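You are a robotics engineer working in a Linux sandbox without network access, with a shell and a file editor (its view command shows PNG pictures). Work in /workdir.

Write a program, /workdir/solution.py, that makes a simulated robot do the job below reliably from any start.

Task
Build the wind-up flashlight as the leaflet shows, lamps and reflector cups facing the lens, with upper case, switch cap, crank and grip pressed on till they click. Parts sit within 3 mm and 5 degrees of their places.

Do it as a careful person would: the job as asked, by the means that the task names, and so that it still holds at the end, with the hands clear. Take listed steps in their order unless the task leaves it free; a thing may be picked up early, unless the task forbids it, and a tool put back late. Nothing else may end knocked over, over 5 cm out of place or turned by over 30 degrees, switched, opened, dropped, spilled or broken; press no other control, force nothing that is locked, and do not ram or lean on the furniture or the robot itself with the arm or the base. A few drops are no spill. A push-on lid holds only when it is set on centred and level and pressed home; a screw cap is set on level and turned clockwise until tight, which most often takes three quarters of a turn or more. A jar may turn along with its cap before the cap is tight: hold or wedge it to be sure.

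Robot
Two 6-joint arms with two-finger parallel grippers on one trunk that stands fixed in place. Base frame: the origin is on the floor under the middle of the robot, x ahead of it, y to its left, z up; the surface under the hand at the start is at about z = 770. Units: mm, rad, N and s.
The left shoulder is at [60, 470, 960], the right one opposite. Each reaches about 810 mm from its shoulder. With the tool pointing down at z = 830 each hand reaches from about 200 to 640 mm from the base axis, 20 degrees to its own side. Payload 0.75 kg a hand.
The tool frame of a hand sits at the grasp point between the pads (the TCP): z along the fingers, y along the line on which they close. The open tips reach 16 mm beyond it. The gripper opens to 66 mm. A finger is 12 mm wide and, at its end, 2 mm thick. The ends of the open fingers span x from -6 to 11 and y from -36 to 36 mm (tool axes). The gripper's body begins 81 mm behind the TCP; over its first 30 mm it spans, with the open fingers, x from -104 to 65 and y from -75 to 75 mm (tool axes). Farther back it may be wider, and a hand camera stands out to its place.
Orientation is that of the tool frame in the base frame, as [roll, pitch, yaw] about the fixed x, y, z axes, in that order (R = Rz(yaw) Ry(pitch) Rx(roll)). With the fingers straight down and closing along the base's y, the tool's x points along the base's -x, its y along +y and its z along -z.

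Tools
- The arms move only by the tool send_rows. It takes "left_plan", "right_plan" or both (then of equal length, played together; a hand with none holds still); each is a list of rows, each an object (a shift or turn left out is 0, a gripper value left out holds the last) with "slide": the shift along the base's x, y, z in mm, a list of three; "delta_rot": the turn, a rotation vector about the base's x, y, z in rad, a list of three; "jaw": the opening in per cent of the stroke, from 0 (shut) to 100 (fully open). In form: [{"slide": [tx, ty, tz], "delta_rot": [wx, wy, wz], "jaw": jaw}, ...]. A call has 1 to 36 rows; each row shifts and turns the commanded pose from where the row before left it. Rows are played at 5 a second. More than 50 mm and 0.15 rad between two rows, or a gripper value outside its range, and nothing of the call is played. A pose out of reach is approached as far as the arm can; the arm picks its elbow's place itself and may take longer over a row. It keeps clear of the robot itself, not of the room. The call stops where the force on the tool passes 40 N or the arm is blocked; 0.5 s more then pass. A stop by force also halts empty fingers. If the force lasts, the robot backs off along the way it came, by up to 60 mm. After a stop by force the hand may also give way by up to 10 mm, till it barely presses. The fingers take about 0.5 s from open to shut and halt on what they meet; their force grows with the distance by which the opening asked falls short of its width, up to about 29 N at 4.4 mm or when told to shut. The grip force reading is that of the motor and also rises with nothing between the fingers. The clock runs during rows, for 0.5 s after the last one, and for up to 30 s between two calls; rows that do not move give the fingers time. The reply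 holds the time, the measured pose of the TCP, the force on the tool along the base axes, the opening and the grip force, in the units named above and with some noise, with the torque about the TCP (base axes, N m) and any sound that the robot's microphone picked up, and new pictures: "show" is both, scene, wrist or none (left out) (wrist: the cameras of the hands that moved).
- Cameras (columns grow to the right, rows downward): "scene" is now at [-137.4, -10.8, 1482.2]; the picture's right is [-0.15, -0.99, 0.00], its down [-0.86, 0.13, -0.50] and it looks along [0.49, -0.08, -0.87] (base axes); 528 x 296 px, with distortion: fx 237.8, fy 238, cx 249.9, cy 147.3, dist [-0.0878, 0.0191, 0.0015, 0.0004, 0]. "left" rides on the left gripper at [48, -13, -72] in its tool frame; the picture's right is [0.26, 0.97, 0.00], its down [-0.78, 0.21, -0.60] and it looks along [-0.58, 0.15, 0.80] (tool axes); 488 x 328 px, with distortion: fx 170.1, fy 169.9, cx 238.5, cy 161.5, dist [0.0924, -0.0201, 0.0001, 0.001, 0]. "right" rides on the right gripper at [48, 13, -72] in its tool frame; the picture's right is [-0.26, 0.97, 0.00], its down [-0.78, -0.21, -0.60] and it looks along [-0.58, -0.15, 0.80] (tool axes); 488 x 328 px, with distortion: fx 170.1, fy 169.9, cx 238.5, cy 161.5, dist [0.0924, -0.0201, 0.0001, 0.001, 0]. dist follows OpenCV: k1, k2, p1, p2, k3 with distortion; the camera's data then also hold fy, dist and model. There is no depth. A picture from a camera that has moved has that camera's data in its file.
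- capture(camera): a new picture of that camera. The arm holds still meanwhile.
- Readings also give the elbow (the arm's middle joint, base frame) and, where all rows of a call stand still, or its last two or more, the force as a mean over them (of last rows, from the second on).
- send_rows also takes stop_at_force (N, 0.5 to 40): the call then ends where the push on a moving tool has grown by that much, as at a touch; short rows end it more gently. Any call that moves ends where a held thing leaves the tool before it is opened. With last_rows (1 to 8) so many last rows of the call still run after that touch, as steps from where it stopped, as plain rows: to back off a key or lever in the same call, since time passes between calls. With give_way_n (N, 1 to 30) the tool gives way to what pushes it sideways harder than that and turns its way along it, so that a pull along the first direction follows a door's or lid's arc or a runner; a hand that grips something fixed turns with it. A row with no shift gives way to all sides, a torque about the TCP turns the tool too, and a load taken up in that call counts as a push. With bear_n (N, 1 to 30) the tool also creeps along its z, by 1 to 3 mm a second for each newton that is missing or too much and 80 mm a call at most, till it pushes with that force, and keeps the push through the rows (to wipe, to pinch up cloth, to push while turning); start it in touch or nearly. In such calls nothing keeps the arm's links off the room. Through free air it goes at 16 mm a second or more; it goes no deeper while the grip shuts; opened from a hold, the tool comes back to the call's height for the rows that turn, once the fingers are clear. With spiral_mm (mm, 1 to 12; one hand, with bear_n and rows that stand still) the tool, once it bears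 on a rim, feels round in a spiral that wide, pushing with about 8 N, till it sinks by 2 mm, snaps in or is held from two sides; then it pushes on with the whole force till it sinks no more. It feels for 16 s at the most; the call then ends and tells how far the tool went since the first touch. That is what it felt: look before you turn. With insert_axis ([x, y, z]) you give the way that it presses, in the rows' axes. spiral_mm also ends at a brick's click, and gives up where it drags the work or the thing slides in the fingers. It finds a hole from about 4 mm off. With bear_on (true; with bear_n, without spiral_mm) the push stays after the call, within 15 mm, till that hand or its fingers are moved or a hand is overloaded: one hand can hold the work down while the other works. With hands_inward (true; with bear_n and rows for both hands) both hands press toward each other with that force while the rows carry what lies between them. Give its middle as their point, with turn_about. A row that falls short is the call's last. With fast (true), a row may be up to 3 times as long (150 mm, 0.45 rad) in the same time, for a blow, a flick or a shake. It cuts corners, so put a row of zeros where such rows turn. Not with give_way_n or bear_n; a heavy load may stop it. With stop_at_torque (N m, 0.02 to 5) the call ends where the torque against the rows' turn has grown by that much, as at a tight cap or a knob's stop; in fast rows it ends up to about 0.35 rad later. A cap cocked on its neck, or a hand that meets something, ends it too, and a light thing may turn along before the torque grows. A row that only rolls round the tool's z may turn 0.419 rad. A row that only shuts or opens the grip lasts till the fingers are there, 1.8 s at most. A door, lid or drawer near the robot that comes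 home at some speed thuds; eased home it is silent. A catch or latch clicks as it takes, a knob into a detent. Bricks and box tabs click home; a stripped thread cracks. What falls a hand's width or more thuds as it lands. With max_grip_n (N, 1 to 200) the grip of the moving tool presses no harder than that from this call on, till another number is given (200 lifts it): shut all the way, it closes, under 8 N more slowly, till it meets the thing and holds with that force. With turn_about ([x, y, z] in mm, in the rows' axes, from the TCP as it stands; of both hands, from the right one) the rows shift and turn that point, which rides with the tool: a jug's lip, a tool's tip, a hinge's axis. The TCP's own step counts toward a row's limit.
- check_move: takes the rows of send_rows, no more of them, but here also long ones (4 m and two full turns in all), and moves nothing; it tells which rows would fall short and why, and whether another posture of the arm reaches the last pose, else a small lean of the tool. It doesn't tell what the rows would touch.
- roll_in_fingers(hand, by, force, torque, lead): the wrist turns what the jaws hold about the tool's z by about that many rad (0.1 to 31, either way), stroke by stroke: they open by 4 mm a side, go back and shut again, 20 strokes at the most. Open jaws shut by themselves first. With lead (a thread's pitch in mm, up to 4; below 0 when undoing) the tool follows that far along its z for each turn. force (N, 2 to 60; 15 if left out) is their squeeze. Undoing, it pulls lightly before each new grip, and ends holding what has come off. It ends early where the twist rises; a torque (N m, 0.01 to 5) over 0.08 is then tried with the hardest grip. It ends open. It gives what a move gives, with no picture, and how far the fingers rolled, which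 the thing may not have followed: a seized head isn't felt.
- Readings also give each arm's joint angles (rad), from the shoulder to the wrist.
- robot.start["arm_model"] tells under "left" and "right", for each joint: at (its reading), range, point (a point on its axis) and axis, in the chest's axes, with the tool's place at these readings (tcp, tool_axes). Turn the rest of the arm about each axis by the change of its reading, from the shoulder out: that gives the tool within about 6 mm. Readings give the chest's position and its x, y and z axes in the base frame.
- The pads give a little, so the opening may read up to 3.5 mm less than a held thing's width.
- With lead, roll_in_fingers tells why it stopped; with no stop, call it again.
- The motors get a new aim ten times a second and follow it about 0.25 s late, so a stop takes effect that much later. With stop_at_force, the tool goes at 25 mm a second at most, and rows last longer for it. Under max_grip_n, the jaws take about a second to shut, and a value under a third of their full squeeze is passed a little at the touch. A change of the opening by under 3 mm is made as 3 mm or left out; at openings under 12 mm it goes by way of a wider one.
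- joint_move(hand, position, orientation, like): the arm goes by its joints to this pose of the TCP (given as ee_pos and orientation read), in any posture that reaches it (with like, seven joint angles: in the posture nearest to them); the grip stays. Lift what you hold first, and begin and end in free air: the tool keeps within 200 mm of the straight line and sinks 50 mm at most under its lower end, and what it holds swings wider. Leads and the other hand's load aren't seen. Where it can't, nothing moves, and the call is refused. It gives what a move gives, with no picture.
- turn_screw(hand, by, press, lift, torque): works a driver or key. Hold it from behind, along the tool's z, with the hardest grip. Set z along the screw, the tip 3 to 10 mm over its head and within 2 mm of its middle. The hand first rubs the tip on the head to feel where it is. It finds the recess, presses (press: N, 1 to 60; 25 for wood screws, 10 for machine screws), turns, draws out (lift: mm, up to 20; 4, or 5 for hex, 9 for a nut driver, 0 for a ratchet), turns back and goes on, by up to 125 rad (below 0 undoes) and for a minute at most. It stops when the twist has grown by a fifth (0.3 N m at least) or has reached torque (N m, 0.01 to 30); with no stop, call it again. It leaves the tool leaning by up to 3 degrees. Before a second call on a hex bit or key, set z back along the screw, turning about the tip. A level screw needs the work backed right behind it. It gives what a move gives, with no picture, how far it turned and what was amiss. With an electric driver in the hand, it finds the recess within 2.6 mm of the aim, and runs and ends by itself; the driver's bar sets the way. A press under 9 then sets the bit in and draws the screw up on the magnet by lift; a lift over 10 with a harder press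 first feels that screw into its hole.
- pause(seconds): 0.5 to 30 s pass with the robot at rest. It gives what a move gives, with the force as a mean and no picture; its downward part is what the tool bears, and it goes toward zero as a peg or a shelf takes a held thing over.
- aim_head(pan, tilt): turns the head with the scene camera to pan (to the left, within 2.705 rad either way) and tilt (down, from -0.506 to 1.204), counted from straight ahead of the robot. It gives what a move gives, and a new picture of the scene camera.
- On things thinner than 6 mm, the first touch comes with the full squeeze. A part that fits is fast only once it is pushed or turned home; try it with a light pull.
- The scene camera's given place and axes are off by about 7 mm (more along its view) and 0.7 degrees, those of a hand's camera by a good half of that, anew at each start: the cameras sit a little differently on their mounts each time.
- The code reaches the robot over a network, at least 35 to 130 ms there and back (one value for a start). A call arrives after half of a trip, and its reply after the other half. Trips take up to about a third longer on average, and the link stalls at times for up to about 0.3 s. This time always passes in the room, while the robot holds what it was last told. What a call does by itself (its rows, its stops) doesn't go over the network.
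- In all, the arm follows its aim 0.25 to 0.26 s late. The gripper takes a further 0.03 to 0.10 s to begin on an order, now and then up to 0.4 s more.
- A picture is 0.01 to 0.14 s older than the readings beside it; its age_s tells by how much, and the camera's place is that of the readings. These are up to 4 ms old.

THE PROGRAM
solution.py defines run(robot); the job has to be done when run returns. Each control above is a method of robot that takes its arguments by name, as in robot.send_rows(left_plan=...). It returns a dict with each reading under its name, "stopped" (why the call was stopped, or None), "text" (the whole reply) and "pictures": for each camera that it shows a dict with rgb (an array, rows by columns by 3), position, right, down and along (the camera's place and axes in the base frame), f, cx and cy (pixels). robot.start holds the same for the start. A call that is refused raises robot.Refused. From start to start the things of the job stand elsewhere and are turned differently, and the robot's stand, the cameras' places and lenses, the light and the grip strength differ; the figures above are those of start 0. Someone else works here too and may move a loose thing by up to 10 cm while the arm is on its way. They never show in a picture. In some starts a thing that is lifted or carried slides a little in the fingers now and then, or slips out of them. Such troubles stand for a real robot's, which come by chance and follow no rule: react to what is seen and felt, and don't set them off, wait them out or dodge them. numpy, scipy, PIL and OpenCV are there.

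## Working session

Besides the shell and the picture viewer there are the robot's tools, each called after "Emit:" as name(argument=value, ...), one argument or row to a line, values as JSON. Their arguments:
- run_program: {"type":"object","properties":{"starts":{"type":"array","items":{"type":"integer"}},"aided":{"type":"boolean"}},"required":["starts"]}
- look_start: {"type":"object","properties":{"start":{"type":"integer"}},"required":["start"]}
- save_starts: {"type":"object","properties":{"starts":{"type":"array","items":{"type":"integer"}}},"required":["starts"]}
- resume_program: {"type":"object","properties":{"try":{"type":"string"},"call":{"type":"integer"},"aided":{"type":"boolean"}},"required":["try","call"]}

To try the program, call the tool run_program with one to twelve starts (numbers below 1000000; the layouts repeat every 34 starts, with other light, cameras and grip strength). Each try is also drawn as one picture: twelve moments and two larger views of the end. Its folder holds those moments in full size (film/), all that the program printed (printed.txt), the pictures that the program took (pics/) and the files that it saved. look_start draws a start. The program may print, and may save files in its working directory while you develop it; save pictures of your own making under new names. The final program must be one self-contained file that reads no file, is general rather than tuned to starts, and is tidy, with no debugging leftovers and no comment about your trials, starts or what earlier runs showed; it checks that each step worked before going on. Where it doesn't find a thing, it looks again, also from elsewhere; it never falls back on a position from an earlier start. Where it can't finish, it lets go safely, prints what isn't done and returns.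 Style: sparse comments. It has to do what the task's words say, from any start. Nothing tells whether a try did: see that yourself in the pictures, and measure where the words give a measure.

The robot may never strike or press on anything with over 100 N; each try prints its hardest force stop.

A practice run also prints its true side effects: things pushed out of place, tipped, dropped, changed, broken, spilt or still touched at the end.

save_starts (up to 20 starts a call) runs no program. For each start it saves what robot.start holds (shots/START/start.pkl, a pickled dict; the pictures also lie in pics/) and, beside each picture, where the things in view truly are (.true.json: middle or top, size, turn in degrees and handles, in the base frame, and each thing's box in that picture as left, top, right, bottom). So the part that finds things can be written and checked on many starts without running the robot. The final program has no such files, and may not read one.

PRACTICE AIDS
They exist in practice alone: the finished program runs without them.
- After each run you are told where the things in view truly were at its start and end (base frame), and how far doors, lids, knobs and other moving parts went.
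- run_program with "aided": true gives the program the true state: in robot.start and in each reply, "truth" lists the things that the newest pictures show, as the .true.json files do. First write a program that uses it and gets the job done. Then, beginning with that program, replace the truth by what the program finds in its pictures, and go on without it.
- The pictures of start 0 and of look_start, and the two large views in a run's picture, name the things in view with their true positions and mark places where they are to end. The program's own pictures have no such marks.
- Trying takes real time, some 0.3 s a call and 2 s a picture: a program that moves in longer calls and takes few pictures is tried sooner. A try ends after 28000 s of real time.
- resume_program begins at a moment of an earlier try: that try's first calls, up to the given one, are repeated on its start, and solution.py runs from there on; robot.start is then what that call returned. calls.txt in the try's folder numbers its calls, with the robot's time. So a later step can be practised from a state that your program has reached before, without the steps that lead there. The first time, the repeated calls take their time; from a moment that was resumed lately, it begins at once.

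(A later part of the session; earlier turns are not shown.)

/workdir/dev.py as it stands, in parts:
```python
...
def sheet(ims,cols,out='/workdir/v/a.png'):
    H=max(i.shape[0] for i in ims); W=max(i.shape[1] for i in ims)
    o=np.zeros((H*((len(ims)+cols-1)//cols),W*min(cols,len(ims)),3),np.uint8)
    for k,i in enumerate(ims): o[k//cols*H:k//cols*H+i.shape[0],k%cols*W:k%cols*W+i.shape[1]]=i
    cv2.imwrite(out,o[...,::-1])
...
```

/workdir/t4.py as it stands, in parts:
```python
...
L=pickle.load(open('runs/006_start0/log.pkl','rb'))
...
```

```bash
cd /workdir; cat src/a_geom.py src/b_shape.py src/c_view.py src/d_models.py src/e_kinematics.py
```

```text
import numpy as np
import cv2
from scipy.spatial.transform import Rotation

DEG = np.pi / 180
EX, EY, EZ = np.eye(3)


# ---------------------------------------------------------------- geometry

def norm(v):
    return float(np.linalg.norm(v))


def unit(v):
    v = np.asarray(v, float)
    return v / (np.linalg.norm(v, axis=-1, keepdims=True) + 1e-12)


def rot(w):
    return cv2.Rodrigues(np.asarray(w, float))[0]


def rotvec(R):
    return Rotation.from_matrix(R).as_rotvec()


def frame(R=None, p=(0, 0, 0)):
    T = np.eye(4)
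    if R is not None:
        T[:3, :3] = R
    T[:3, 3] = p
    return T


def shift(x=0.0, y=0.0, z=0.0):
    return frame(None, (x, y, z))


def turn(w):
    return frame(rot(w))


def inv(T):
    return frame(T[:3, :3].T, -T[:3, :3].T @ T[:3, 3])


def apply(T, X):
    return np.asarray(X, float) @ T[:3, :3].T + T[:3, 3]


def nudge(T, x):
    """T shifted by x[:3] and turned by x[3:] about its own origin, in outer axes."""
    return frame(rot(x[3:]) @ T[:3, :3], T[:3, 3] + x[:3])


def gap(A, B):
    """The nudge that takes B to A."""
    return np.r_[A[:3, 3] - B[:3, 3], rotvec(A[:3, :3] @ B[:3, :3].T)]


def align(a, b):
    """The shortest rotation that takes direction a to b."""
    a, b = unit(a), unit(b)
    axis = np.cross(a, b)
    if norm(axis) < 1e-9:
        axis = np.cross(a, EX if abs(a[0]) < 0.9 else EY)
    return rot(unit(axis) * np.arccos(np.clip(a @ b, -1, 1)))


def angle(a, b):
    return float(np.arccos(np.clip(unit(a) @ unit(b), -1, 1)))


def wrap(a):
    return (a + np.pi) % (2 * np.pi) - np.pi


# ---------------------------------------------------------------- solid models

CORNERS = np.array([[x, y, z] for z in (0, 1) for y in (0, 1) for x in (0, 1)])
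BLOCK_EDGES = np.array([(i, i + k) for k in (1, 2, 4) for i in range(8) if not i & k])
BLOCK_FACES = np.array([(0, 2, 6, 4), (1, 3, 7, 5), (0, 1, 5, 4), (2, 3, 7, 6), (0, 1, 3, 2), (4, 5, 7, 6)])
(VOID, TABLE, MAT, WOOD, ORANGE, STEEL, BRASS, GREEN, WHITE, YELLOW, RED, CYAN, BLACK, GREY, GLASS,
 HOLE, FINGER) = range(17)


def box(x, y, z, stuff):
    span = np.array([sorted(x), sorted(y), sorted(z)], float)
    return dict(corners=span[np.arange(3), CORNERS], stuff=stuff)


def rod(radius, z, stuff, at=(0, 0), bore=0.0, axes=None):
    """A cylinder or tube from z[0] to z[1] along the third of axes."""
    axes = np.eye(3) if axes is None else axes
    return dict(radius=radius, bore=bore, half=abs(z[1] - z[0]) / 2, stuff=stuff, axes=axes,
                centre=axes @ [at[0], at[1], (z[0] + z[1]) / 2])


class Shape:
    """A union of six-sided blocks and cylinders that can be ray-cast and gives its edges."""

    def __init__(self, pieces, step=2.0):
        self.pieces = pieces
        blocks = [p for p in pieces if 'corners' in p]
        rods = [p for p in pieces if 'radius' in p]
        self.stuff = np.array([p['stuff'] for p in blocks + rods])
        self.corners = np.array([p['corners'] for p in blocks]).reshape(-1, 8, 3)
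        quad = self.corners[:, BLOCK_FACES]
        normal = unit(np.cross(quad[:, :, 2] - quad[:, :, 0], quad[:, :, 3] - quad[:, :, 1]))
        middle = quad.mean(2)
        outward = ((middle - self.corners.mean(1, keepdims=True)) * normal).sum(-1, keepdims=True)
        self.normal = normal * np.sign(outward)
        self.offset = (self.normal * middle).sum(-1)
        self.radius, self.bore, self.half = (np.array([p[k] for p in rods], float) for k in ('radius', 'bore', 'half'))
        self.centre = np.array([p['centre'] for p in rods]).reshape(-1, 3)
        self.axes = np.array([p['axes'] for p in rods]).reshape(-1, 3, 3)
        self.points, self.tangents = self.fixed_edges(step)

    def fixed_edges(self, step):
        points, tangents = [], []

        def along(length, least):
            n = max(least, int(length / step))
            return (np.arange(n)[:, None] + 0.5) / n

        for a, b in self.corners[:, BLOCK_EDGES].reshape(-1, 2, 3):
            t = along(norm(b - a), 1)
            points.append(a + t * (b - a))
            tangents.append(np.tile(unit(b - a), (len(t), 1)))
        for c, A, r0, r1, h in zip(self.centre, self.axes, self.radius, self.bore, self.half):
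            for r, z in [(r, z) for r in (r0, r1) if r for z in (-h, h)]:
                t = 2 * np.pi * along(2 * np.pi * r, 12)
                points.append(c + r * (np.cos(t) * A[:, 0] + np.sin(t) * A[:, 1]) + z * A[:, 2])
                tangents.append(np.cos(t) * A[:, 1] - np.sin(t) * A[:, 0])
        self.runs = [along(2 * h, 1) * 2 - 1 for h in self.half]
        return np.vstack(points), np.vstack(tangents)

    def edges(self, eye):
        """Points and tangents of the sharp edges, and of the cylinders' outlines as seen from eye."""
        points, tangents = [self.points], [self.tangents]
        for c, A, r, h, t in zip(self.centre, self.axes, self.radius, self.half, self.runs):
            e = (eye - c) @ A
            spread = np.arccos(min(1.0, r / (np.hypot(e[0], e[1]) + 1e-9)))
            for a in np.arctan2(e[1], e[0]) + np.array([spread, -spread]):
                points.append(c + A @ [r * np.cos(a), r * np.sin(a), 0] + t * h * A[:, 2])
                tangents.append(np.tile(A[:, 2], (len(t), 1)))
        return np.vstack(points), np.vstack(tangents)

    def cast(self, eye, rays):
        """For each ray: the parameter of its first hit (inf for none), the normal and the stuff there."""
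        n = len(rays)
        every = np.arange(n)
        reach, normal, stuff = np.full(n, np.inf), np.zeros((n, 3)), np.zeros(n, int)
        if len(self.corners):
            slope = (self.normal.transpose(1, 0, 2) @ rays.T).astype(np.float32)
            t = (self.offset - self.normal @ eye).T[..., None].astype(np.float32) / (slope + 1e-12)
            entries = np.where(slope < 0, t, -1e9)
            enter, leave = entries.max(0), np.where(slope < 0, 1e9, t).min(0)
            enter[(enter > leave) | (enter < 0)] = np.inf
            k = enter.argmin(0)
            reach, stuff = enter[k, every].astype(float), self.stuff[k]
            normal = self.normal[k, entries[:, k, every].argmax(0)]
        if len(self.radius):
            o = np.einsum('pi,pij->jp', eye - self.centre, self.axes)[..., None]
            d = self.axes.transpose(2, 0, 1) @ rays.T + 1e-12
            a = d[0] ** 2 + d[1] ** 2
            mid = -(o[0] * d[0] + o[1] * d[1]) / a
            rest = mid ** 2 - (o[0] ** 2 + o[1] ** 2) / a
            outer, inner = (np.sqrt(np.maximum(rest + r[:, None] ** 2 / a, 0)) for r in (self.radius, self.bore))
            level, thick = -o[2] / d[2], self.half[:, None] / np.abs(d[2])
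            enter, leave = np.maximum(mid - outer, level - thick), np.minimum(mid + outer, level + thick)
            hollow = np.abs(enter - mid) < inner
            enter = np.where(hollow, mid + inner, enter)
            enter[(enter >= leave) | (enter < 0)] = np.inf
            k = enter.argmin(0)
            i = every[enter[k, every] < reach]
            k = k[i]
            reach[i], stuff[i] = enter[k, i], self.stuff[len(self.corners) + k]
            local = (o[:, k, 0] + reach[i] * d[:, k, i]).T
            flat = reach[i] == (level - thick)[k, i]
            local = unit(np.where(flat[:, None], local * EZ, local * [1, 1, 0]))
            normal[i] = np.einsum('nij,nj->ni', self.axes[k], local * np.where(hollow[k, i], -1, 1)[:, None])
        return reach, normal, np.where(np.isfinite(reach), stuff, VOID)


def cast(bodies, rays):
    """First hits of rays from the origin on (shape, pose) pairs: depth, normal, stuff, index of the body."""
    n = len(rays)
    depth, normal, stuff, owner = np.full(n, 1e6), np.zeros((n, 3)), np.zeros(n, int), np.full(n, -1)
    for k, (shape, T) in enumerate(bodies):
        t, nrm, st = shape.cast(inv(T)[:3, 3], rays @ T[:3, :3])
        hit = t < depth
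        depth[hit], normal[hit], stuff[hit], owner[hit] = t[hit], nrm[hit] @ T[:3, :3].T, st[hit], k
    return depth, normal, stuff, owner


# ---------------------------------------------------------------- pictures and model fitting

class View:
    """A picture without lens distortion. pose: the camera in the room; bodies: what rides with it."""
    ZOOM = 2
    maps = {}

    def __init__(self, picture):
        rgb = np.asarray(picture['rgb'])
        self.h, self.w = rgb.shape[:2]
        self.f = float(picture['f'])
        self.c = np.array([picture['cx'], picture['cy']]) - 0.5
        key = (self.f, *self.c, self.h, self.w)
        if key not in self.maps:
            K = np.array([[self.f, 0, self.c[0]], [0, picture.get('fy', self.f), self.c[1]], [0, 0, 1]])
            ideal = np.array([[self.f, 0, self.c[0]], [0, self.f, self.c[1]], [0, 0, 1 / self.ZOOM]]) * self.ZOOM
            mx, my = cv2.initUndistortRectifyMap(K, np.array(picture.get('dist', np.zeros(5)), float), None, ideal,
                                                 (self.w * self.ZOOM, self.h * self.ZOOM), cv2.CV_32FC1)
            inside = (mx > 1) & (mx < self.w - 2) & (my > 1) & (my < self.h - 2)
            self.maps[key] = mx, my, inside[::self.ZOOM, ::self.ZOOM]
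        mx, my, self.inside = self.maps[key]
        self.fine = cv2.remap(rgb.astype(np.float32), mx, my, cv2.INTER_CUBIC, borderMode=cv2.BORDER_REPLICATE)
        self.fine = np.maximum(self.fine, 0)
        self.rgb = np.ascontiguousarray(self.fine[::self.ZOOM, ::self.ZOOM])
        axes = Rotation.from_matrix(np.array([picture[k] for k in ('right', 'down', 'along')]).T).as_matrix()
        self.pose = frame(axes, picture['position'])
        self.bodies = []

    def pixel(self, P):
        return P[..., :2] / np.maximum(P[..., 2:], 1e-3) * self.f + self.c

    def see(self, X):
        return self.pixel(apply(inv(self.pose), X))

    def rays(self, uv):
        uv = np.asarray(uv, float)
        return np.concatenate([(uv - self.c) / self.f, np.ones(uv.shape[:-1] + (1,))], -1)

    def on_plane(self, uv, z):
        d = self.rays(uv) @ self.pose[:3, :3].T
        return self.pose[:3, 3] + d * (z - self.pose[2, 3]) / np.minimum(d[..., 2:], -1e-3)

    def shows(self, uv):
        i = np.clip(np.rint(uv), 0, [self.w - 1, self.h - 1]).astype(int)
        return self.inside[i[..., 1], i[..., 0]] & (np.abs(i - uv).max(-1) < 1)

    def sample(self, uv):
        m = (np.asarray(uv) * self.ZOOM).astype(np.float32)
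        return cv2.remap(self.fine, m, None, cv2.INTER_LINEAR, borderMode=cv2.BORDER_REPLICATE)


def tone(rgb):
    """Log brightness and two log colour ratios; shadows change only the first."""
    v = np.log(rgb + 12.0)
    return np.stack([np.log(rgb.mean(-1) + 12.0), v[..., 0] - v[..., 1], v[..., 2] - v[..., 1]], -1)


class Outline:
    """The edge points of a shape at pose T that a view shows, with the stuff on their two sides."""

    def __init__(self, view, shape, T, others=()):
        to_cam = inv(view.pose)
        C = to_cam @ T
        X, tangent = shape.edges(inv(C)[:3, 3])
        P = apply(C, X)
        index = np.flatnonzero((P[:, 2] > 20) & view.shows(view.pixel(P)))
        P, tangent = P[index], tangent[index] @ C[:3, :3].T
        uv = view.pixel(P)
        run = tangent[:, :2] - P[:, :2] / P[:, 2:] * tangent[:, 2:]
        normal = unit(run) @ [[0, 1], [-1, 0]]
        bodies = [(shape, C)] + [(s, to_cam @ S) for s, S in others] + view.bodies
        sides = np.array([-0.12, 0.12])[:, None, None] * normal + uv
        depth, facing, stuff, owner = (a.reshape((2, len(uv)) + a.shape[1:])
                                       for a in cast(bodies, view.rays(sides.reshape(-1, 2))))
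        on = (np.abs(depth - P[:, 2]) < 0.018 * P[:, 2]) & (owner == 0)
        step = np.abs(depth[0] - depth[1]) > 0.02 * P[:, 2]
        real = (stuff[0] != stuff[1]) | step | ((facing[0] * facing[1]).sum(-1) < 0.7)
        keep = on.any(0) & real & (depth.min(0) > 0.982 * P[:, 2]) & (np.linalg.norm(run, axis=1) > 0.25)
        flip = ~on[0]
        normal[flip] *= -1
        stuff = np.where(flip, stuff[::-1], stuff)
        self.view = view
        self.index, self.uv, self.normal = index[keep], uv[keep], normal[keep]
        self.X = X[self.index]
        self.inner, self.outer = stuff[:, keep]
        self.border = self.inner != self.outer
        self.length = (np.linalg.norm(run, axis=1) * view.f / P[:, 2])[keep]
        if view.bodies and len(self.uv):
            near = self.uv + np.array([-2.0, 2.0])[:, None, None] * self.normal
            depth, _, stuff, _ = cast(view.bodies, view.rays(near.reshape(-1, 2)))
            hidden = (stuff == FINGER).reshape(2, -1) & (depth.reshape(2, -1) < P[keep, 2] + 3)
            self.only(~hidden.any(0) | (self.inner == FINGER))

    def only(self, keep):
        for k in ('index', 'uv', 'normal', 'X', 'inner', 'outer', 'border', 'length'):
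            setattr(self, k, getattr(self, k)[keep])
        return self

    def search(self, uv, reach):
        """Where the picture's edges lie along the normals from uv: offsets, and strengths from 0 to 1."""
        t = np.arange(-reach - 2, reach + 2.01, 0.5)
        line = uv[:, None] + t[:, None] * self.normal[:, None]
        aside = (self.normal @ [[0, 1], [-1, 0]])[:, None] * 0.9
        rgb = sum(self.view.sample(line + s * aside) for s in (-1, 0, 1)) / 3
        change = tone(rgb)
        change = change[:, 3:] - change[:, :-3]
        colour = np.where(self.border, 2.5, 1.0)[:, None]
        power = np.sqrt(change[..., 0] ** 2 + colour ** 2 * (change[..., 1:] ** 2).sum(-1))
        sharp = np.linalg.norm(rgb[:, 3:] - rgb[:, :-3], axis=-1)
        t = (t[3:] + t[:-3])[1:-1] / 2
        mid = sharp[:, 1:-1]
        peak = (mid >= sharp[:, :-2]) & (mid > sharp[:, 2:])
        power = np.maximum(power[:, 1:-1], np.maximum(power[:, 2:], power[:, :-2]))
        strength = np.where(peak, power ** 2 / (power ** 2 + 0.15 ** 2), 0)
        merit = strength * np.sqrt(power) * np.exp(-0.5 * (t / (0.6 * reach + 0.3)) ** 2)
        k = merit.argmax(1)
        i = np.arange(len(k))
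        a, b, c = sharp[i, k], sharp[i, k + 1], sharp[i, k + 2]
        return t[k] + 0.25 * np.clip((c - a) / (2 * b - a - c + 1e-6), -1, 1), strength[i, k]


def spread(shift_mm, turn_deg, axes=None):
    """The information matrix of a pose that is known to these sigmas, along the given axes."""
    sigma = np.r_[np.ones(3) * shift_mm, np.ones(3) * turn_deg * DEG]
    A = np.kron(np.eye(2), np.eye(3) if axes is None else axes)
    return A @ np.diag(sigma ** -2.0) @ A.T


def edge_rows(outline, T):
    """Pixel places of an outline's points for the pose T, and their change along the normals with a nudge."""
    view = outline.view
    W = apply(T, outline.X)
    P = apply(inv(view.pose), W)
    n = outline.normal
    g = np.c_[n, -(n * P[:, :2]).sum(1) / P[:, 2]] * view.f / P[:, 2:] @ view.pose[:3, :3].T
    return view.pixel(P), np.c_[g, np.cross(W - T[:3, 3], g)]


class Fit:
    """Refines the pose of a shape so that its edges lie on those in the views."""

    def __init__(self, views, shape, T, info, others=(), reaches=(5, 3, 2, 1.5), prior=None):
        prior = T if prior is None else prior
        self.info, self.score, self.count = info, 0.0, 0
        drawn, outlines = None, []
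        for reach in reaches:
            if drawn is None or norm(gap(T, drawn) * [1, 1, 1, 25, 25, 25]) > 1.0:
                drawn = T
                outlines = [o for o in (Outline(v, shape, T, others) for v in views) if len(o.uv) > 3]
            if not outlines:
                break
            rows, offsets, strengths = [], [], []
            for o in outlines:
                uv, J = edge_rows(o, T)
                offset, strength = o.search(uv, reach)
                rows.append(J)
                offsets.append(offset)
                strengths.append(strength)
            J, offset, strength = np.vstack(rows), np.concatenate(offsets), np.concatenate(strengths)
            worth = np.concatenate([np.where(o.border, 1.0, 0.4) * np.minimum(o.length, 1.5) for o in outlines])
            x, away = np.zeros(6), gap(T, prior)
            for width in np.array([1.0, 0.6, 0.4, 0.3, 0.25]) * reach:
                w = worth * strength / (1 + ((offset - J @ x) / width) ** 2) ** 2 / (0.35 + 0.25 * reach) ** 2
                self.info = info + J.T @ (w[:, None] * J)
                x = np.linalg.solve(self.info, J.T @ (w * offset) - info @ away)
            T = nudge(T, x)
            self.miss = offset - J @ x
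            self.hits = strength * np.exp(-0.5 * (self.miss / 0.6) ** 2)
            self.count, self.score = float(worth.sum()), float(worth @ self.hits / worth.sum())
        self.T, self.outlines = T, outlines
        self.sigma = np.sqrt(np.diag(np.linalg.inv(self.info)))


def slide(view, outline, radius, step=1.5, count=1):
    """The best shifts of an outline across the picture, as (score, shift in pixels)."""
    if not hasattr(view, 'slopes'):
        t = cv2.GaussianBlur(tone(view.rgb).astype(np.float32), (0, 0), 0.8) * np.float32([1, 2.5, 2.5])
        gx, gy = (cv2.Sobel(t, -1, 1 - k, k, scale=0.25) for k in (0, 1))
        power = np.array([np.linalg.norm(gx * np.cos(a) + gy * np.sin(a), axis=-1) for a in np.arange(8) * np.pi / 8])
        power = np.maximum(power - 0.5 * np.roll(power, 4, 0), 0)
        view.slopes = power / (power + 0.2) * view.inside
    every = max(1, len(outline.uv) // 250)
    uv, normal, border = outline.uv[::every], outline.normal[::every], outline.border[::every]
    bins = np.rint(np.arctan2(normal[:, 1], normal[:, 0]) * 8 / np.pi).astype(int) % 8
    t = np.arange(-radius, radius + 0.01, step)
    x = np.clip(np.rint(uv[:, :1] + t), 0, view.w - 1).astype(int)
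    y = np.clip(np.rint(uv[:, 1:] + t), 0, view.h - 1).astype(int)
    worth = np.where(border, 1.0, 0.3)
    score = np.tensordot(worth / worth.sum(), view.slopes[bins[:, None, None], y[:, :, None], x[:, None]], 1)
    score = score.astype(np.float32)
    peaks = np.argwhere(score >= cv2.dilate(score, np.ones((3, 3))))
    best = sorted(peaks, key=lambda p: -score[p[0], p[1]])[:count]
    return [(float(score[i, j]), np.array([t[j], t[i]])) for i, j in best]


# ---------------------------------------------------------------- the hand and the parts

def fingers(width):
    sections = [(16, -4.4, 5.3, 0, 1.5), (-6, -12.4, 9.4, 2.2, 11.9), (-40, -24.9, 17.5, 5.6, 23.1),
                (-44, -25, 24, 6, 25), (-70, -25, 27, 8, 28)]
    return [dict(stuff=FINGER, corners=np.array([[s[1 + i], side * (width / 2 + s[3 + j]), s[0]]
                                                 for s in pair for j in (0, 1) for i in (0, 1)]))
            for side in (-1, 1) for pair in zip(sections, sections[1:])]




# ---------------------------------------------------------------- kinematics

JOINTS = [0, 1, 3, 4, 5, 6]
LOWEST = np.array([-3.05, -1.81, 0.035, -3.05, -1.83, -3.05])
HIGHEST = np.array([3.05, 1.22, 3.10, 3.05, 2.19, 3.05])
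ELBOW, FOREARM, HAND = np.array([59.6, 0, 300]), 300.0, 199.8
UPPER, KINK = norm(ELBOW), np.arctan2(ELBOW[0], ELBOW[2])
DOWN = np.diag([-1.0, 1, -1])


def shoulder(side):
    return np.array([60.0, -470 * side, 960])


def chain(side, q):
    """The frames of the six joints and of the tool, and the Jacobian. side: 1 right, -1 left."""
    axes = [EZ * side, EY, EY, EZ * side, EY, EZ * side]
    T, frames = shift(*shoulder(side)), []
    for axis, a, link in zip(axes, q, (0, ELBOW, 0, EZ * FOREARM, 0, EZ * HAND)):
        frames.append(T @ turn(axis * a))
        T = frames[-1] @ frame(None, link)
    frames = np.array(frames + [T])
    axes = np.einsum('nij,nj->ni', frames[:6, :3, :3], axes)
    return frames, np.c_[np.cross(axes, T[:3, 3] - frames[:6, :3, 3]), axes].T


def forward(side, q):
    return chain(side, q)[0][6]


def backward(side, T):
    """Joint angles for one or many tool poses, and the distances from the shoulder to the wrist."""
    R = T[..., :3, :3]
    w = T[..., :3, 3] - HAND * R[..., 2] - shoulder(side)
    waist, out, far = np.arctan2(w[..., 1], w[..., 0]), np.hypot(w[..., 0], w[..., 1]), np.linalg.norm(w, axis=-1)
    a = np.arctan2(out, w[..., 2]) - np.arccos(np.clip((UPPER ** 2 + far ** 2 - FOREARM ** 2) / (2 * UPPER * far), -1, 1))
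    b = np.arctan2(out - UPPER * np.sin(a), w[..., 2] - UPPER * np.cos(a))
    c, s, cb, sb = np.cos(waist), np.sin(waist), np.cos(b), np.sin(b)
    M = np.moveaxis(np.array([[c * cb, s * cb, -sb], [-s, c, 0 * c], [c * sb, s * sb, cb]]), (0, 1), (-2, -1)) @ R
    q = [side * waist, a - KINK, b - a + KINK, side * np.arctan2(M[..., 1, 2], M[..., 0, 2]),
         np.arccos(np.clip(M[..., 2, 2], -1, 1)), side * np.arctan2(M[..., 2, 1], -M[..., 2, 0])]
    return np.stack(q, -1), far


def read_joints(name, reply):
    """The coarse joint readings, refined by the finer reading of the tool's place."""
    side = 1 if name == 'right' else -1
    q = np.array(reply[name + '_joint angles'])[JOINTS]
    frames, J = chain(side, q)
    T = frame(Rotation.from_euler('xyz', reply[name + '_orientation']).as_matrix(), reply[name + '_ee_pos'])
    w = np.repeat([0.07, 0.0012], 3) ** -2.0
    return q + np.linalg.solve(J.T @ (w[:, None] * J) + np.eye(6) / 0.0005 ** 2, J.T @ (w * gap(T, frames[6])))


def loads(side, q):
    """The torques at the joints (columns) of unit weights at unit levers along the links."""
    frames, J = chain(side, q)
    levers = [frames[1, :3, :3] @ unit(ELBOW), frames[2, :3, 2], frames[4, :3, 2], frames[5, :3, 0]]
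    return np.cross(levers, -EZ) @ J[3:] * (np.arange(6) <= np.array([1, 2, 4, 5])[:, None])
```

```bash
cd /workdir; cat dev.py lib0.py boot.py findcase.py; cat kinfit.py; cat solution.py
```

```text
import glob,pickle,sys,time
for _f in sorted(glob.glob('/workdir/src/*.py')):
    exec(compile(open(_f).read(),_f,'exec'))
np.set_printoptions(suppress=True,linewidth=200,precision=2)
def sheet(ims,cols,out='/workdir/v/a.png'):
    H=max(i.shape[0] for i in ims); W=max(i.shape[1] for i in ims)
    o=np.zeros((H*((len(ims)+cols-1)//cols),W*min(cols,len(ims)),3),np.uint8)
    for k,i in enumerate(ims): o[k//cols*H:k//cols*H+i.shape[0],k%cols*W:k%cols*W+i.shape[1]]=i
    cv2.imwrite(out,o[...,::-1])
def overlay(view,items,centre=None,size=(120,120),s=3,label='',others=(),gamma=1.0,flip=True):
    """items: list of (shape,T)"""
    outs=[Outline(view,sh,T,[b for k,b in enumerate(items) if k!=i]+list(others)) for i,(sh,T) in enumerate(items)]
    if centre is None:
        uv=outs[0].uv; centre=(uv.min(0)+uv.max(0))/2 if len(uv) else view.c
    x0=np.array(centre)-np.array(size)/2
    g=np.stack(np.meshgrid(np.arange(int(size[0]*s)),np.arange(int(size[1]*s))),-1)/s+x0
    im=(255*(np.clip(view.sample(g),0,255)/255)**gamma).astype(np.uint8)
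    for k,o in enumerate(outs):
        for u,b in zip(o.uv,o.border):
            p=np.rint((u-x0)*s).astype(int)
            if 0<=p[0]<im.shape[1] and 0<=p[1]<im.shape[0]:
                im[p[1]:p[1]+(1 if s<4 else 2),p[0]:p[0]+(1 if s<4 else 2)]=[(0,255,0) if b else (0,255,255),(255,0,255),(255,255,0),(255,255,255)][k%4]
    im=im[::-1,::-1].copy() if flip else im
    cv2.putText(im,label,(3,13),0,0.45,(255,255,255),1)
    return im
def bundle(make,P,items,rounds=((4,1),(3,1),(2,1),(1.5,1),(1.5,1)),fixed=(),sig=3.0,step=1.5137,verbose=True,crease=0.5):
    """items: list of dict(views,T,info,[prior],[others],[kw]); make(p,**kw)->pieces. Refines P and each T"""
    names=[k for k in P if k not in fixed]; P=dict(P); P0=dict(P)
    def mk(P,kw): return Shape(make(type('o',(),P),**kw),step)
    for it in items: it.setdefault('prior',it['T'])
    for reach,_ in rounds:
        cache={}; blocks=[]
        for it in items:
            T=it['T']; rows=[]
            for v in it['views']:
                kw=getattr(v,'kw',it.get('kw',{})); key=repr(kw)
                if key not in cache:
                    sh=mk(P,kw); alt=[]
                    for k in names:
                        for e in (1e-3,-1e-3):
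                            a=mk({**P,k:P[k]+e},kw)
                            if len(a.edges(EZ*100+EX*100)[0])==len(sh.edges(EZ*100+EX*100)[0]): break
                        alt.append((a,e))
                    cache[key]=sh,alt
                sh,alt=cache[key]
                o=Outline(v,sh,T,it.get('others',()))
                if 'keep' in it: o.only(it['keep'](o))
                if len(o.uv)<4: continue
                uv,J=edge_rows(o,T); off,st=o.search(uv,reach)
                eye=inv(inv(v.pose)@T)[:3,3]
                Jp=np.array([((a.edges(eye)[0][o.index]-o.X)@T[:3,:3].T*J[:,:3]).sum(1)/e for a,e in alt]).T.reshape(len(J),len(names))
                rows.append((J,Jp,off,st*np.where(o.border,1,crease)*np.minimum(o.length,1.5)))
            blocks.append([np.concatenate(z) for z in zip(*rows)] if rows else None)
        xp=np.zeros(len(names)); xs=[np.zeros(6) for _ in items]
        for width in np.array([1,.6,.4,.3,.25])*reach:
            H=np.eye(len(names))/sig**2; g=-np.array([P[k]-P0[k] for k in names])/sig**2; keep=[]
            for it,b,x in zip(items,blocks,xs):
                if b is None: keep.append(None); continue
                J,Jp,off,w0=b; res=off-J@x-Jp@xp; w=w0/(1+(res/width)**2)**2/0.5**2
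                A=it['info']+J.T@(w[:,None]*J); B=J.T@(w[:,None]*Jp); a=J.T@(w*off)-it['info']@gap(it['T'],it['prior'])
                Ai=np.linalg.inv(A); H+=Jp.T@(w[:,None]*Jp)-B.T@Ai@B; g+=Jp.T@(w*off)-B.T@Ai@a; keep.append((Ai,B,a))
                it['score']=(w0*np.exp(-.5*(res/.6)**2)).sum()/len(w0); it['rms']=np.sqrt((w*res**2).sum()/w.sum()); it['A']=A
            xp=np.linalg.solve(H,g); xs=[k[0]@(k[2]-k[1]@xp) if k else np.zeros(6) for k in keep]
        for it,x in zip(items,xs): it['T']=nudge(it['T'],x)
        for k,d in zip(names,xp): P[k]=float(P[k]+d)
    sd=np.sqrt(np.diag(np.linalg.inv(H)))
    if verbose: print(', '.join('%s=%.2f(%.2f)'%(k,P[k],s) for k,s in zip(names,sd))); print('score',np.array([it.get('score',0) for it in items]),'rms',np.mean([it.get('rms',0) for it in items]))
    return P
def tool_of(r,h): return frame(Rotation.from_euler('xyz',r[h+'_orientation']).as_matrix(),r[h+'_ee_pos'])
def obj(P): return type('o',(),P)
def mount_of(L,h,n=12):
    """camera pose in the true tool frame from the fingers"""
    E=[e for e in L if h in e['r'].get('pictures',{}) and e['r'][h+'_width']>64]
    E=E[::max(1,len(E)//n)]; V=[]
    Cs=[inv(tool_of(e['r'],h))@View(e['r']['pictures'][h]).pose for e in E]
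    C=nudge(Cs[0],np.mean([gap(c,Cs[0]) for c in Cs],0))
    for e in E:
        v=View(e['r']['pictures'][h]); v.pose=C; V.append(v)
    sh=Shape(fingers(65.9)[0:2]+fingers(65.9)[4:6])
    best=max((Fit(V[:3],sh,shift(0,0,z),spread(4,.5),reaches=(8,5,3,2),prior=np.eye(4)) for z in(-6,0,6)),key=lambda f:f.score)
    f=Fit(V,sh,best.T,spread(4,.5),reaches=(2,1.5),prior=np.eye(4))
    return inv(f.T)@C
def view_of(e,h,mount):
    v=View(e['r']['pictures'][h]); v.pose=tool_of(e['r'],h)@mount; v.bodies=[(Shape(fingers(e['r'][h+'_width'])),inv(mount))]; v.h_=h; v.e=e
    return v
import numpy as np, pickle, time
from scipy.spatial.transform import Rotation as Rot
np.set_printoptions(suppress=True,linewidth=200,precision=2)
DOWN=np.diag([-1.,1,-1])
def Rz(a): c,s=np.cos(a),np.sin(a); return np.array([[c,-s,0],[s,c,0],[0,0,1]])
def Ry(a): c,s=np.cos(a),np.sin(a); return np.array([[c,0,s],[0,1,0],[-s,0,c]])
def Rx(a): c,s=np.cos(a),np.sin(a); return np.array([[1,0,0],[0,c,-s],[0,s,c]])
def rv(w): return Rot.from_rotvec(w).as_matrix()
def lg(R): return Rot.from_matrix(R).as_rotvec()
D=np.pi/180
L1,L2,L3,OFF=305.87,300.,199.7,0.1974
SG={'left':-1,'right':1}
LO=np.array([-3.05,-1.81,0.035,-3.05,-1.83,-3.05]);HI=np.array([3.05,1.22,3.10,3.05,2.19,3.05])
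J6=[0,1,3,4,5,6]
def fk(h,q):
    s=SG[h]; a=q[1]+OFF; b=q[1]+q[2]; A=Rz(s*q[0])
    w=np.array([60,-470*s,960.])+A@np.array([L1*np.sin(a)+L2*np.sin(b),0,L1*np.cos(a)+L2*np.cos(b)])
    R=A@Ry(b)@Rz(s*q[3])@Ry(q[4])@Rz(s*q[5])
    return w+L3*R[:,2],R
def ik(h,p,R):
    s=SG[h]; w=p-L3*R[:,2]-[60,-470*s,960.]
    az=np.arctan2(w[1],w[0]); r=np.hypot(w[0],w[1]); d=np.hypot(r,w[2])
    if d>L1+L2-1: return None
    a=np.arctan2(r,w[2])-np.arccos((L1*L1+d*d-L2*L2)/(2*L1*d))
    b=np.arctan2(r-L1*np.sin(a),w[2]-L1*np.cos(a))
    M=(Rz(az)@Ry(b)).T@R
    return np.array([s*az,a-OFF,b-a+OFF,s*np.arctan2(M[1,2],M[0,2]),np.arccos(M[2,2]),s*np.arctan2(M[2,1],-M[2,0])])
def pose(r,h): return np.array(r[h+'_ee_pos']),Rot.from_euler('xyz',r[h+'_orientation']).as_matrix()
def tool(yaw,lean=0,az=0):
    return rv(np.array([np.sin(az),-np.cos(az),0])*lean)@Rz(yaw)@DOWN
def reach(h,p,R):
    return np.linalg.norm(p-L3*R[:,2]-[60,-470*SG[h],960.])
class Bot:
    def __init__(s,robot):
        s.robot=robot; s.r=robot.start; s.log=[]
        s.cmd={h:pose(s.r,h) for h in SG}
    def rows(s,h,poses):
        p0,R0=s.cmd[h]; out=[]
        for p,R in poses:
            out.append(dict(slide=(p-p0).tolist(),delta_rot=lg(R@R0.T).tolist())); p0,R0=p,R
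        s.cmd[h]=(p0,R0); return out
    def go(s,h,p,R,show='none',jaw=None,tag='',still=0,**kw):
        p=np.array(p,float); q1=ik(h,p,R); p0,R0=s.cmd[h]; q0=ik(h,p0,R0)
        assert q1 is not None and (q1>LO).all() and (q1<HI).all(),(p,q1)
        n=1
        while True:
            P=[(p0,R0)]+[(p0+(p-p0)*t,fk(h,q0+(q1-q0)*t)[1]) for t in np.arange(1,n+1)/n]
            if all(np.linalg.norm(a[0]-b[0])<45 and np.linalg.norm(lg(a[1]@b[1].T))<0.14 for a,b in zip(P,P[1:])): break
            n+=1
        rows=s.rows(h,P[1:])+[{}]*still
        if jaw is not None: rows[0]['jaw']=jaw
        while rows:
            r=s.robot.send_rows(**{h+'_plan':rows[:36]},show=show if len(rows)<=36 else 'none',**kw); rows=rows[36:]
        s.r=r; s.log.append(dict(tag=tag,h=h,p=p,R=R,r=r))
        if r['stopped']: print('STOP',tag,r['stopped'])
        return r
    def cap(s,cam,tag=''):
        r=s.robot.capture(camera=cam); r={**s.r,**r}; s.log.append(dict(tag=tag,h=cam,r=r)); return r
    def save(s): pickle.dump(s.log,open('log.pkl','wb'))
def lean_for(h,p,yaw,minlean=0):
    az=np.arctan2(p[1]+470*SG[h],p[0]-60)
    for l in np.arange(minlean,55,3)*D:
        R=tool(yaw,l,az); q=ik(h,np.array(p,float),R)
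        if reach(h,np.array(p),R)<585 and q is not None and (q>LO+.05).all() and (q<HI-.05).all(): return R
from dev import *
import calib_case, json, lib0
LAY=json.load(open('layouts.json'))
def case_of(s):
    b=LAY[str(s%34)]
    if 'lamp board' in b: c=b['lamp board'][0]['centre']; return frame(rot([0,0,-np.pi/2]),[c[0],c[1]+135,779])
    c=b['front lens'][0]['centre']; return frame(rot([0,0,-np.pi/2]),[c[0],c[1]+195,779])
PC=pickle.load(open('case_cal.pkl','rb'))[0]
PC.update(mx=280,my0=-170,my1=50,mox=0,hx=135,hg=2,hw=7,hl=19,hh=9,lx=195)
def make(p):
    o=calib_case.make(p)+[box((p.mox-p.mx,p.mox+p.mx),(p.my0,p.my1),(-9,0),MAT)]
    for x in(p.hx,p.lx):
        o+=[box((x+s*p.hg,x+s*p.hw),(-p.hl,p.hl),(0,p.hh),WOOD) for s in(-1,1)]
    return o
if __name__=='__main__':
    s=int(sys.argv[1]); L=pickle.load(open(f'runs/009_start{s}/log.pkl','rb')); TC=case_of(s)
    M={h:mount_of(L,h) for h in('left','right')}
    sh=Shape(make(obj(PC)),2.5); rng=np.random.default_rng(0); out=[]
    for h in M:
        x0=np.zeros(6)
        for i,e in enumerate(L):
            if e['tag'] in('case','survey') and e['h']==h:
                v=view_of(e,h,M[h]); t0=time.time(); F=[]
                for k in range(14):
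                    T=nudge(TC,x0+rng.normal(size=6)*[0,0,3,.025,.025,.03]*(k>0)*(1 if k<7 or not x0.any() else .4))
                    o=Outline(v,sh,T)
                    sc,d=slide(v,o,22)[0]
                    Cc=v.pose@turn(np.array([d[1],-d[0],0])/v.f*.85)   # turn the camera
                    T2=v.pose@inv(Cc)@T
                    F.append(Fit([v],sh,T2,spread(15,5),reaches=(6,4,3,2,1.5,1.5),prior=TC))
                best=max(F,key=lambda f:f.score); x0=gap(best.T,TC)
                print(i,e['tag'],round(best.score,2),sum(f.score>best.score-.02 for f in F),x0*[1,1,1,57,57,57],round(time.time()-t0,1))
                out.append((i,best.T,best.score))
    pickle.dump((out,M),open(f'runs/009_start{s}/fits.pkl','wb'))
from dev import *
def find_case(pic):
    v=View(pic); t=tone(v.rgb)
    blue=cv2.morphologyEx(((t[...,2]-t[...,1])>0.2).astype(np.uint8),cv2.MORPH_OPEN,np.ones((3,3)))
    n,lab,st,_=cv2.connectedComponentsWithStats(blue); k=1+st[1:,4].argmax()
    hull=np.zeros_like(blue); cv2.fillConvexPoly(hull,cv2.convexHull(np.argwhere(lab==k)[:,::-1]),1)
    o=((t[...,1]>0.3)&(t[...,2]<-0.4)&(hull>0)).astype(np.uint8)
    n,lab,st,ce=cv2.connectedComponentsWithStats(o); k=1+st[1:,4].argmax()
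    return v.on_plane(ce[k],789)
from dev import *
import lib0
from scipy.optimize import least_squares
P,items=pickle.load(open('bench.pkl','rb'))
def chain(h,q):
    s=lib0.SG[h]; T=shift(60,-470*s,960); out=[]
    for ax,a,after in ((EZ*s,q[0],None),(EY,q[1],(60,0,300)),(EY,q[2],None),(EZ*s,q[3],(0,0,300)),(EY,q[4],None),(EZ*s,q[5],(0,0,199.7))):
        T=T@turn(ax*a); out.append((T[:3,3].copy(),T[:3,:3]@ax,T.copy()))
        if after: T=T@shift(*after)
    return T,out
def grav(h,q,cx=0):
    T,J=chain(h,q); m=[(1,apply(J[1][2],[20,0,200]),.8),(2,apply(J[2][2],[0,0,170]),.75),(4,apply(J[4][2],[0,0,50]),.15),(5,apply(T,[cx,0,-100]),.65)]
    return np.array([sum(np.cross(c-p,[0,0,-9.81*kg])@a for k,c,kg in m if k>=j)/1000 for j,(p,a,_) in enumerate(J)])
if __name__=='__main__':
  mode=sys.argv[1]
  for s in(10,29,24,9):
    for h in('left','right'):
        D=[it for it in items if it['s']==s and it['h']==h and (it['tag']=='case' or 'S' in mode) and it['score']>.3]
        for it in D:
            it['qq']=lib0.ik(h,it['tool'][:3,3],it['tool'][:3,:3]); it['g']=grav(h,it['qq'],-20)
            C=np.linalg.inv(it['A'])*4+np.diag([.3,.3,.3,.002,.002,.002])**2; it['W']=np.linalg.cholesky(np.linalg.inv(C)).T
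        def err(x,it):
            dq=x[:6].copy()
            if 'g' in mode: dq=dq+x[12:18]*it['g']
            if 'b' in mode: dq=dq+x[18:24]*np.tanh(it['g']/[1,.3,.3,.03,.03,.03])
            T=chain(h,it['qq']+dq)[0]
            if 'B' in mode: T=shift(*x[24:27])@T
            cam=nudge(T@it['mount'],np.zeros(6)) if 'm' not in mode else T@it['mount']@frame(rot(x[9:12]),x[6:9])
            return gap(it['cam']@inv(cam)@it['prior'],it['T'])
        sg=np.r_[[.05]*6,[2]*3,[.01]*3,[.1]*6,[.02]*6,[3]*3]
        f=least_squares(lambda x:np.r_[np.concatenate([it['W']@err(x*sg,it) for it in D]),x],np.zeros(27),loss='soft_l1',f_scale=2)
        x=f.x*sg; E=np.array([err(x,it) for it in D])*[1,1,1,57,57,57]
        print(s,h,len(D),'cost %.0f'%f.cost,'mad',np.median(abs(E),0)*1.48)
        print('    off',(x[:6]*1e3).round(0),'mount',x[6:9].round(1),(x[9:12]*57).round(2),'g',(x[12:18]*1e3).round(1),'b',(x[18:24]*1e3).round(1),x[24:].round(1))
import sys; sys.path.insert(0,'/workdir')
from lib0 import *
def run(robot):
    b=Bot(robot); log=[]
    for h in SG: b.cmd[h]=(b.cmd[h][0],DOWN)
    b.go('right',[250,-330,1000],DOWN); h='left'
    p=np.array([420,100,900.]); R=tool(-45*D,20*D,-45*D); b.go(h,p,R); q=ik(h,p,R)
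    def to(qs,tag):
        r=robot.send_rows(**{h+'_plan':b.rows(h,[fk(h,x) for x in qs])}); log.append((tag,qs[-1],r))
    s=np.array([1,1,1,1,-1,1]); A=np.array([10,26,20,10,12,10])*1e-3
    q=q+s*A*1.5; to([q],'load')
    for st,n in((.4,14),(1,10),(3,8)):
        for k in range(n): q=q+s*st*1e-3; to([q],'step%g'%st)
    for k in range(8):
        to([q-s*A]*2,'jumpA'); to([q+s*A]*2,'jumpB')
    for k in range(5):
        to([q-s*A*t for t in(0,.5,.7,.8,.9,1)],'slowA'); to([q+s*A*t for t in(0,.5,.7,.8,.9,1)],'slowB')
    for k in range(6): to([q+s*A],'still')
    pickle.dump(log,open('log.pkl','wb'))
```

```bash
cd /workdir; cat calib_case.py calib_bench2.py; cat t4.py; python -c "
import json;L=json.load(open('layouts.json'));print(type(L));
x=L['0'] if isinstance(L,dict) else L[0]
print(json.dumps(x)[:3000])"
```

```text
from dev import *


TC=frame(rot([0,0,-np.pi/2]),[420,70,779])
P=dict(X=75,Y=28,H=19.5,F=3,W=3,jx=83.7,jy=36.7,jh=6.3,jg=75.8,jgy=28.8,g=20,cx=34.2,cy=15.2,ch=7,co=9.6,ci=8,dx=-52,dh=8.4,do=14.2,di=12.4,p1=-32,p2=-8,p3=18,t1=24.4,t2=28.8,t3=33.1,s1=17,s2=21.6,s3=26.1,pr=3.5,pin=1.3,
  r1=73.1,r2a=67.1,r2b=69,r3a=52.1,r3b=54.1,r4a=46.1,r4b=48.1,ry=20.7,rh=17.6,ox=0,oy=0)
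def make(p):
    o=[box((-p.X,p.X),(-p.Y,p.Y),(0,p.F),ORANGE),box((-p.X,-p.X+p.W),(-p.Y,p.Y),(0,p.H),ORANGE),rod(p.do,(p.F,p.dh),ORANGE,(p.dx,0),p.di)]
    for s in(-1,1):
        o+=[box((-p.X,p.X),(s*p.Y,s*(p.Y-p.W)),(0,p.H),ORANGE),rod(p.co,(p.F,p.ch),ORANGE,(p.cx,s*p.cy),p.ci)]
        o+=[box(x,(s*p.ry,s*(p.Y-1)),(p.F,p.rh),ORANGE) for x in((p.r1,p.X),(p.r2a,p.r2b),(p.r3a,p.r3b),(p.r4a,p.r4b))]
        o+=[box((p.ox+s*p.jg,p.ox+s*p.jx),(p.oy-p.jy,p.oy+p.jy),(0,p.jh),WOOD)]+[box((p.ox+s*p.g,p.ox+s*p.jx),(p.oy+t*p.jy,p.oy+t*p.jgy),(0,p.jh),WOOD) for t in(-1,1)]
    for x,s,t in((p.p1,p.s1,p.t1),(p.p2,p.s2,p.t2),(p.p3,p.s3,p.t3)):
        o+=[rod(p.pr,(p.F,s),ORANGE,(x,0)),rod(p.pin,(s,t),STEEL,(x,0))]
    return o
if __name__=='__main__':
    sh=Shape(make(obj(P))); items=[]; rng=np.random.default_rng(0)
    for i,e in enumerate(L):
        if e['tag']=='lower case' and e['r'].get('pictures'):
            v=view_of(e,e['h'],M[e['h']]); t0=time.time(); best=None
            x0=np.array([0,10,2.5,0,5*DEG,2*DEG] if e['h']=='left' else [3,10,3,0,-1.5*DEG,-2.5*DEG])
            F=[Fit([v],sh,nudge(TC,x0+rng.normal(size=6)*[2,2,1.5,.01,.01,.005]),spread(12,4),reaches=(6,4,3,2,1.5,1.5),prior=TC) for k in range(8)]
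            best=max(F,key=lambda f:f.score)
            print(i,round(best.score,2),sum(f.score>best.score-.02 for f in F),gap(best.T,TC)*[1,1,1,57,57,57],best.sigma*[1,1,1,57,57,57],round(time.time()-t0,2))
            items.append(dict(views=[v],T=best.T,info=spread(15,5),prior=TC,i=i))
    P=bundle(make,P,items,fixed=('X',),rounds=[(r,1) for r in(1.5,1.5,1.5,1.2,1.2)])
    pickle.dump((P,[(it['i'],it['T']) for it in items],M),open('case_cal.pkl','wb'))
    sh=Shape(make(obj(P)),1)
    sheet([overlay(it['views'][0],[(sh,it['T'])],(244,105),(190,140),4,str(it['i'])) for it in [items[k] for k in(3,11,15,21)]],2)
from boot import *
PN=dict(PC); PN.update(X=75,Y=28,H=19.4,F=3.2,W=3,jx=83.8,jy=36.8,jh=6.3,jg=75.9,jgy=28.9,g=20,cx=34.1,cy=15.2,ch=8.3,co=9.5,ci=7.9,dx=-52,dh=8.3,do=14.2,di=12.4,p1=-32,p2=-8,p3=18.1,hg=1.9,hw=7,hl=20,hh=8.5,ox=0,oy=0,my1=49.5,my0=-169.7,mx=279.3)
if __name__=='__main__':
  items=[]
  for s in(10,29,24,9):
    L=pickle.load(open(f'runs/009_start{s}/log.pkl','rb')); out,M=pickle.load(open(f'runs/009_start{s}/fits.pkl','rb')); TC=case_of(s)
    for i,T,sc in out:
        e=L[i]
        if sc>.55:
            items.append(dict(views=[view_of(e,e['h'],M[e['h']])],T=T,info=spread(15,5),prior=TC,s=s,i=i,h=e['h'],tag=e['tag'],tool=tool_of(e['r'],e['h']),mount=M[e['h']],q=np.array(e['r'][e['h']+'_joint angles'])[lib0.J6]))
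            del items[-1]['views'][0].e
    del L
  free=('mx','my0','my1','mox','H','jh','hx','lx','hh','jx','jy','F')
  P=bundle(make,PN,items,fixed=[k for k in PN if k not in free],rounds=[(r,1) for r in(3,2,1.5,1.2,1.2)],step=2.5137)
  for it in items: it['cam']=it.pop('views')[0].pose
  pickle.dump((P,items),open('bench.pkl','wb'))
from dev import *
L=pickle.load(open('runs/006_start0/log.pkl','rb'))
P,its,M=pickle.load(open('case_cal.pkl','rb'))
def crop(i,w=70,s=4,gamma=.8):
    e=L[i]; h=e['h']; v=view_of(e,h,M[h])
    c=[t for t in e['r']['truth'] if t['name']==e['tag']]; p=e['p']
    c=min(c,key=lambda t:norm(np.array(t['centre'])-p))['centre']
    u=v.see(np.array(c)+([0,10,2] if h=='left' else [3,9,2]))
    g=np.stack(np.meshgrid(np.arange(w*s),np.arange(w*s)),-1)/s+u-w/2
    im=(255*(np.clip(v.sample(g),0,255)/255)**gamma).astype(np.uint8)[::-1,::-1].copy()
    cv2.putText(im,str(i),(3,13),0,0.45,(255,255,255),1); return im
if __name__=='__main__':
    sheet([crop(int(i),int(sys.argv[1]),int(sys.argv[2])) for i in sys.argv[4:]],int(sys.argv[3]))
<class 'dict'>
{"dynamo": [{"name": "dynamo", "centre": [303.0, 185.0, 791.0], "size": [24.0, 24.0, 24.0], "yaw": 111.0, "tilt": 0, "foot_top_z": [779.0, 803.0]}], "storage cell": [{"name": "storage cell", "centre": [359.0, 199.0, 789.0], "size": [15.0, 15.0, 21.0], "yaw": 135.0, "tilt": 0, "foot_top_z": [779.0, 800.0], "box": [188, 3, 200, 18]}, {"name": "storage cell", "centre": [383.0, 251.0, 789.0], "size": [15.0, 15.0, 21.0], "yaw": -106.0, "tilt": 0, "foot_top_z": [779.0, 800.0], "box": [220, 35, 230, 49]}], "small gear": [{"name": "small gear", "centre": [444.0, 388.0, 779.0], "size": [31.0, 29.0, 18.0], "yaw": -43.0, "tilt": 0, "foot_top_z": [770.0, 788.0], "box": [275, 87, 291, 104]}], "middle gear": [{"name":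 "middle gear", "centre": [345.0, 366.0, 781.0], "size": [35.0, 33.0, 14.0], "yaw": 5.0, "tilt": 16, "foot_top_z": [770.0, 793.0], "box": [285, 19, 307, 48]}], "drive gear": [{"name": "drive gear", "centre": [274.0, 279.0, 792.0], "size": [39.0, 37.0, 26.0], "yaw": -115.0, "tilt": 0, "foot_top_z": [779.0, 804.0]}], "lamp board": [{"name": "lamp board", "centre": [420.0, -65.0, 794.0], "size": [3.0, 48.0, 31.0], "yaw": -90.0, "tilt": 0, "foot_top_z": [779.0, 810.0], "box": [-20, -12, 12, 19]}], "triple reflector": [{"name": "triple reflector", "centre": [496.0, -178.0, 776.0], "size": [12.0, 48.0, 31.0], "yaw": 14.0, "tilt": 90, "foot_top_z": [770.0, 782.0]}], "front lens": [{"name": "front lens", "centre": [420.0, -125.0, 794.0], "size": [3.0, 48.0, 31.0], "yaw": -90.0, "tilt": 0, "foot_top_z": [779.0, 810.0]}], "upper case": [{"name": "upper case", "centre": [310.0, 70.0, 792.0], "size": [150.0, 56.0, 26.0], "yaw": -90.0, "tilt": 0, "foot_top_z": [779.0, 804.0]}], "switch cap": [{"name": "switch cap", "centre": [267.0, -205.0, 783.0], "size": [14.0, 14.0, 9.0], "yaw": -155.0, "tilt": 0, "foot_top_z": [779.0, 788.0]}], "winding crank": [{"name": "winding crank", "centre": [259.0, -77.0, 786.0], "size": [67.0, 18.0, 22.0], "yaw": 79.0, "tilt": 90, "foot_top_z": [775.0, 798.0]}], "crank grip": [{"name": "crank grip", "centre": [323.0, -48.0, 786.0], "size": [15.0, 15.0, 18.0], "yaw": 54.0, "tilt": 90, "foot_top_z": [779.0, 794.0]}], "dead battery": [{"name": "dead battery", "centre": [298.0, 480.0, 798.0], "size": [44.0, 10.0, 10.0], "yaw": 147.0, "tilt": 90, "foot_top_z": [776.0, 820.0], "box": [358, 39, 378, 53]}], "new white battery": [{"name": "new white battery", "centre": [262.0, 480.0, 798.0], "size": [44.0, 10.0, 10.0], "yaw": 147.0, "tilt": 90, "foot_top_z": [776.0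, 820.0], "box": [377, 4, 403, 18]}], "flashlight leaflet": [{"name": "flashlight leaflet", "centre": [602.0, 180.0, 903.0], "size": [420.0, 193.0, 265.0], "yaw": -91.0, "tilt": 0, "foot_top_z": [770.0, 1035.0], "box": [3, 91, 259, 310]}], "assembly board": [{"name": "assembly board", "centre": [360.0, 70.0, 779.0], "size": [560.0, 220.0, 18.0], "yaw": -90.0, "tilt": 0, "foot_top_z": [770.0, 788.0], "box": [-20, -11, 302, 103]}], "lower case": [{"name": "lower case", "centre": [42
```

View /workdir/start0/pics/000_scene.png

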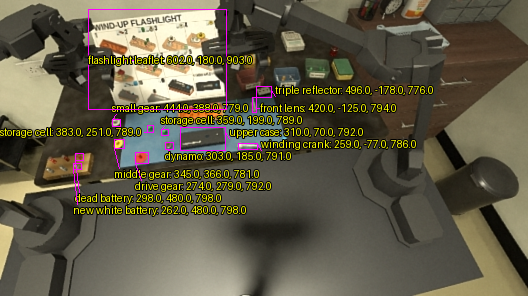

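```bash
cd /workdir; cat > t11.py <<'E'
from dev import *
ims=[]
for s in(10,29):
    L=pickle.load(open(f'runs/009_start{s}/log.pkl','rb'))
    for h in('left','right'):
        E=[e for e in L if h in e['r'].get('pictures',{}) and e['tag']=='survey']
        A=np.array([e['r']['pictures'][h]['rgb'] for e in E]).astype(float)
        print(s,h,len(E))
        ims+=[A.mean(0).astype(np.uint8)[::-1,::-1],A[1].astype(np.uint8)[::-1,::-1]]
sheet(ims,4)
E
OMP_NUM_THREADS=1 python t11.py
```

```text
10 left 6
10 right 6
29 left 6
29 right 6
```

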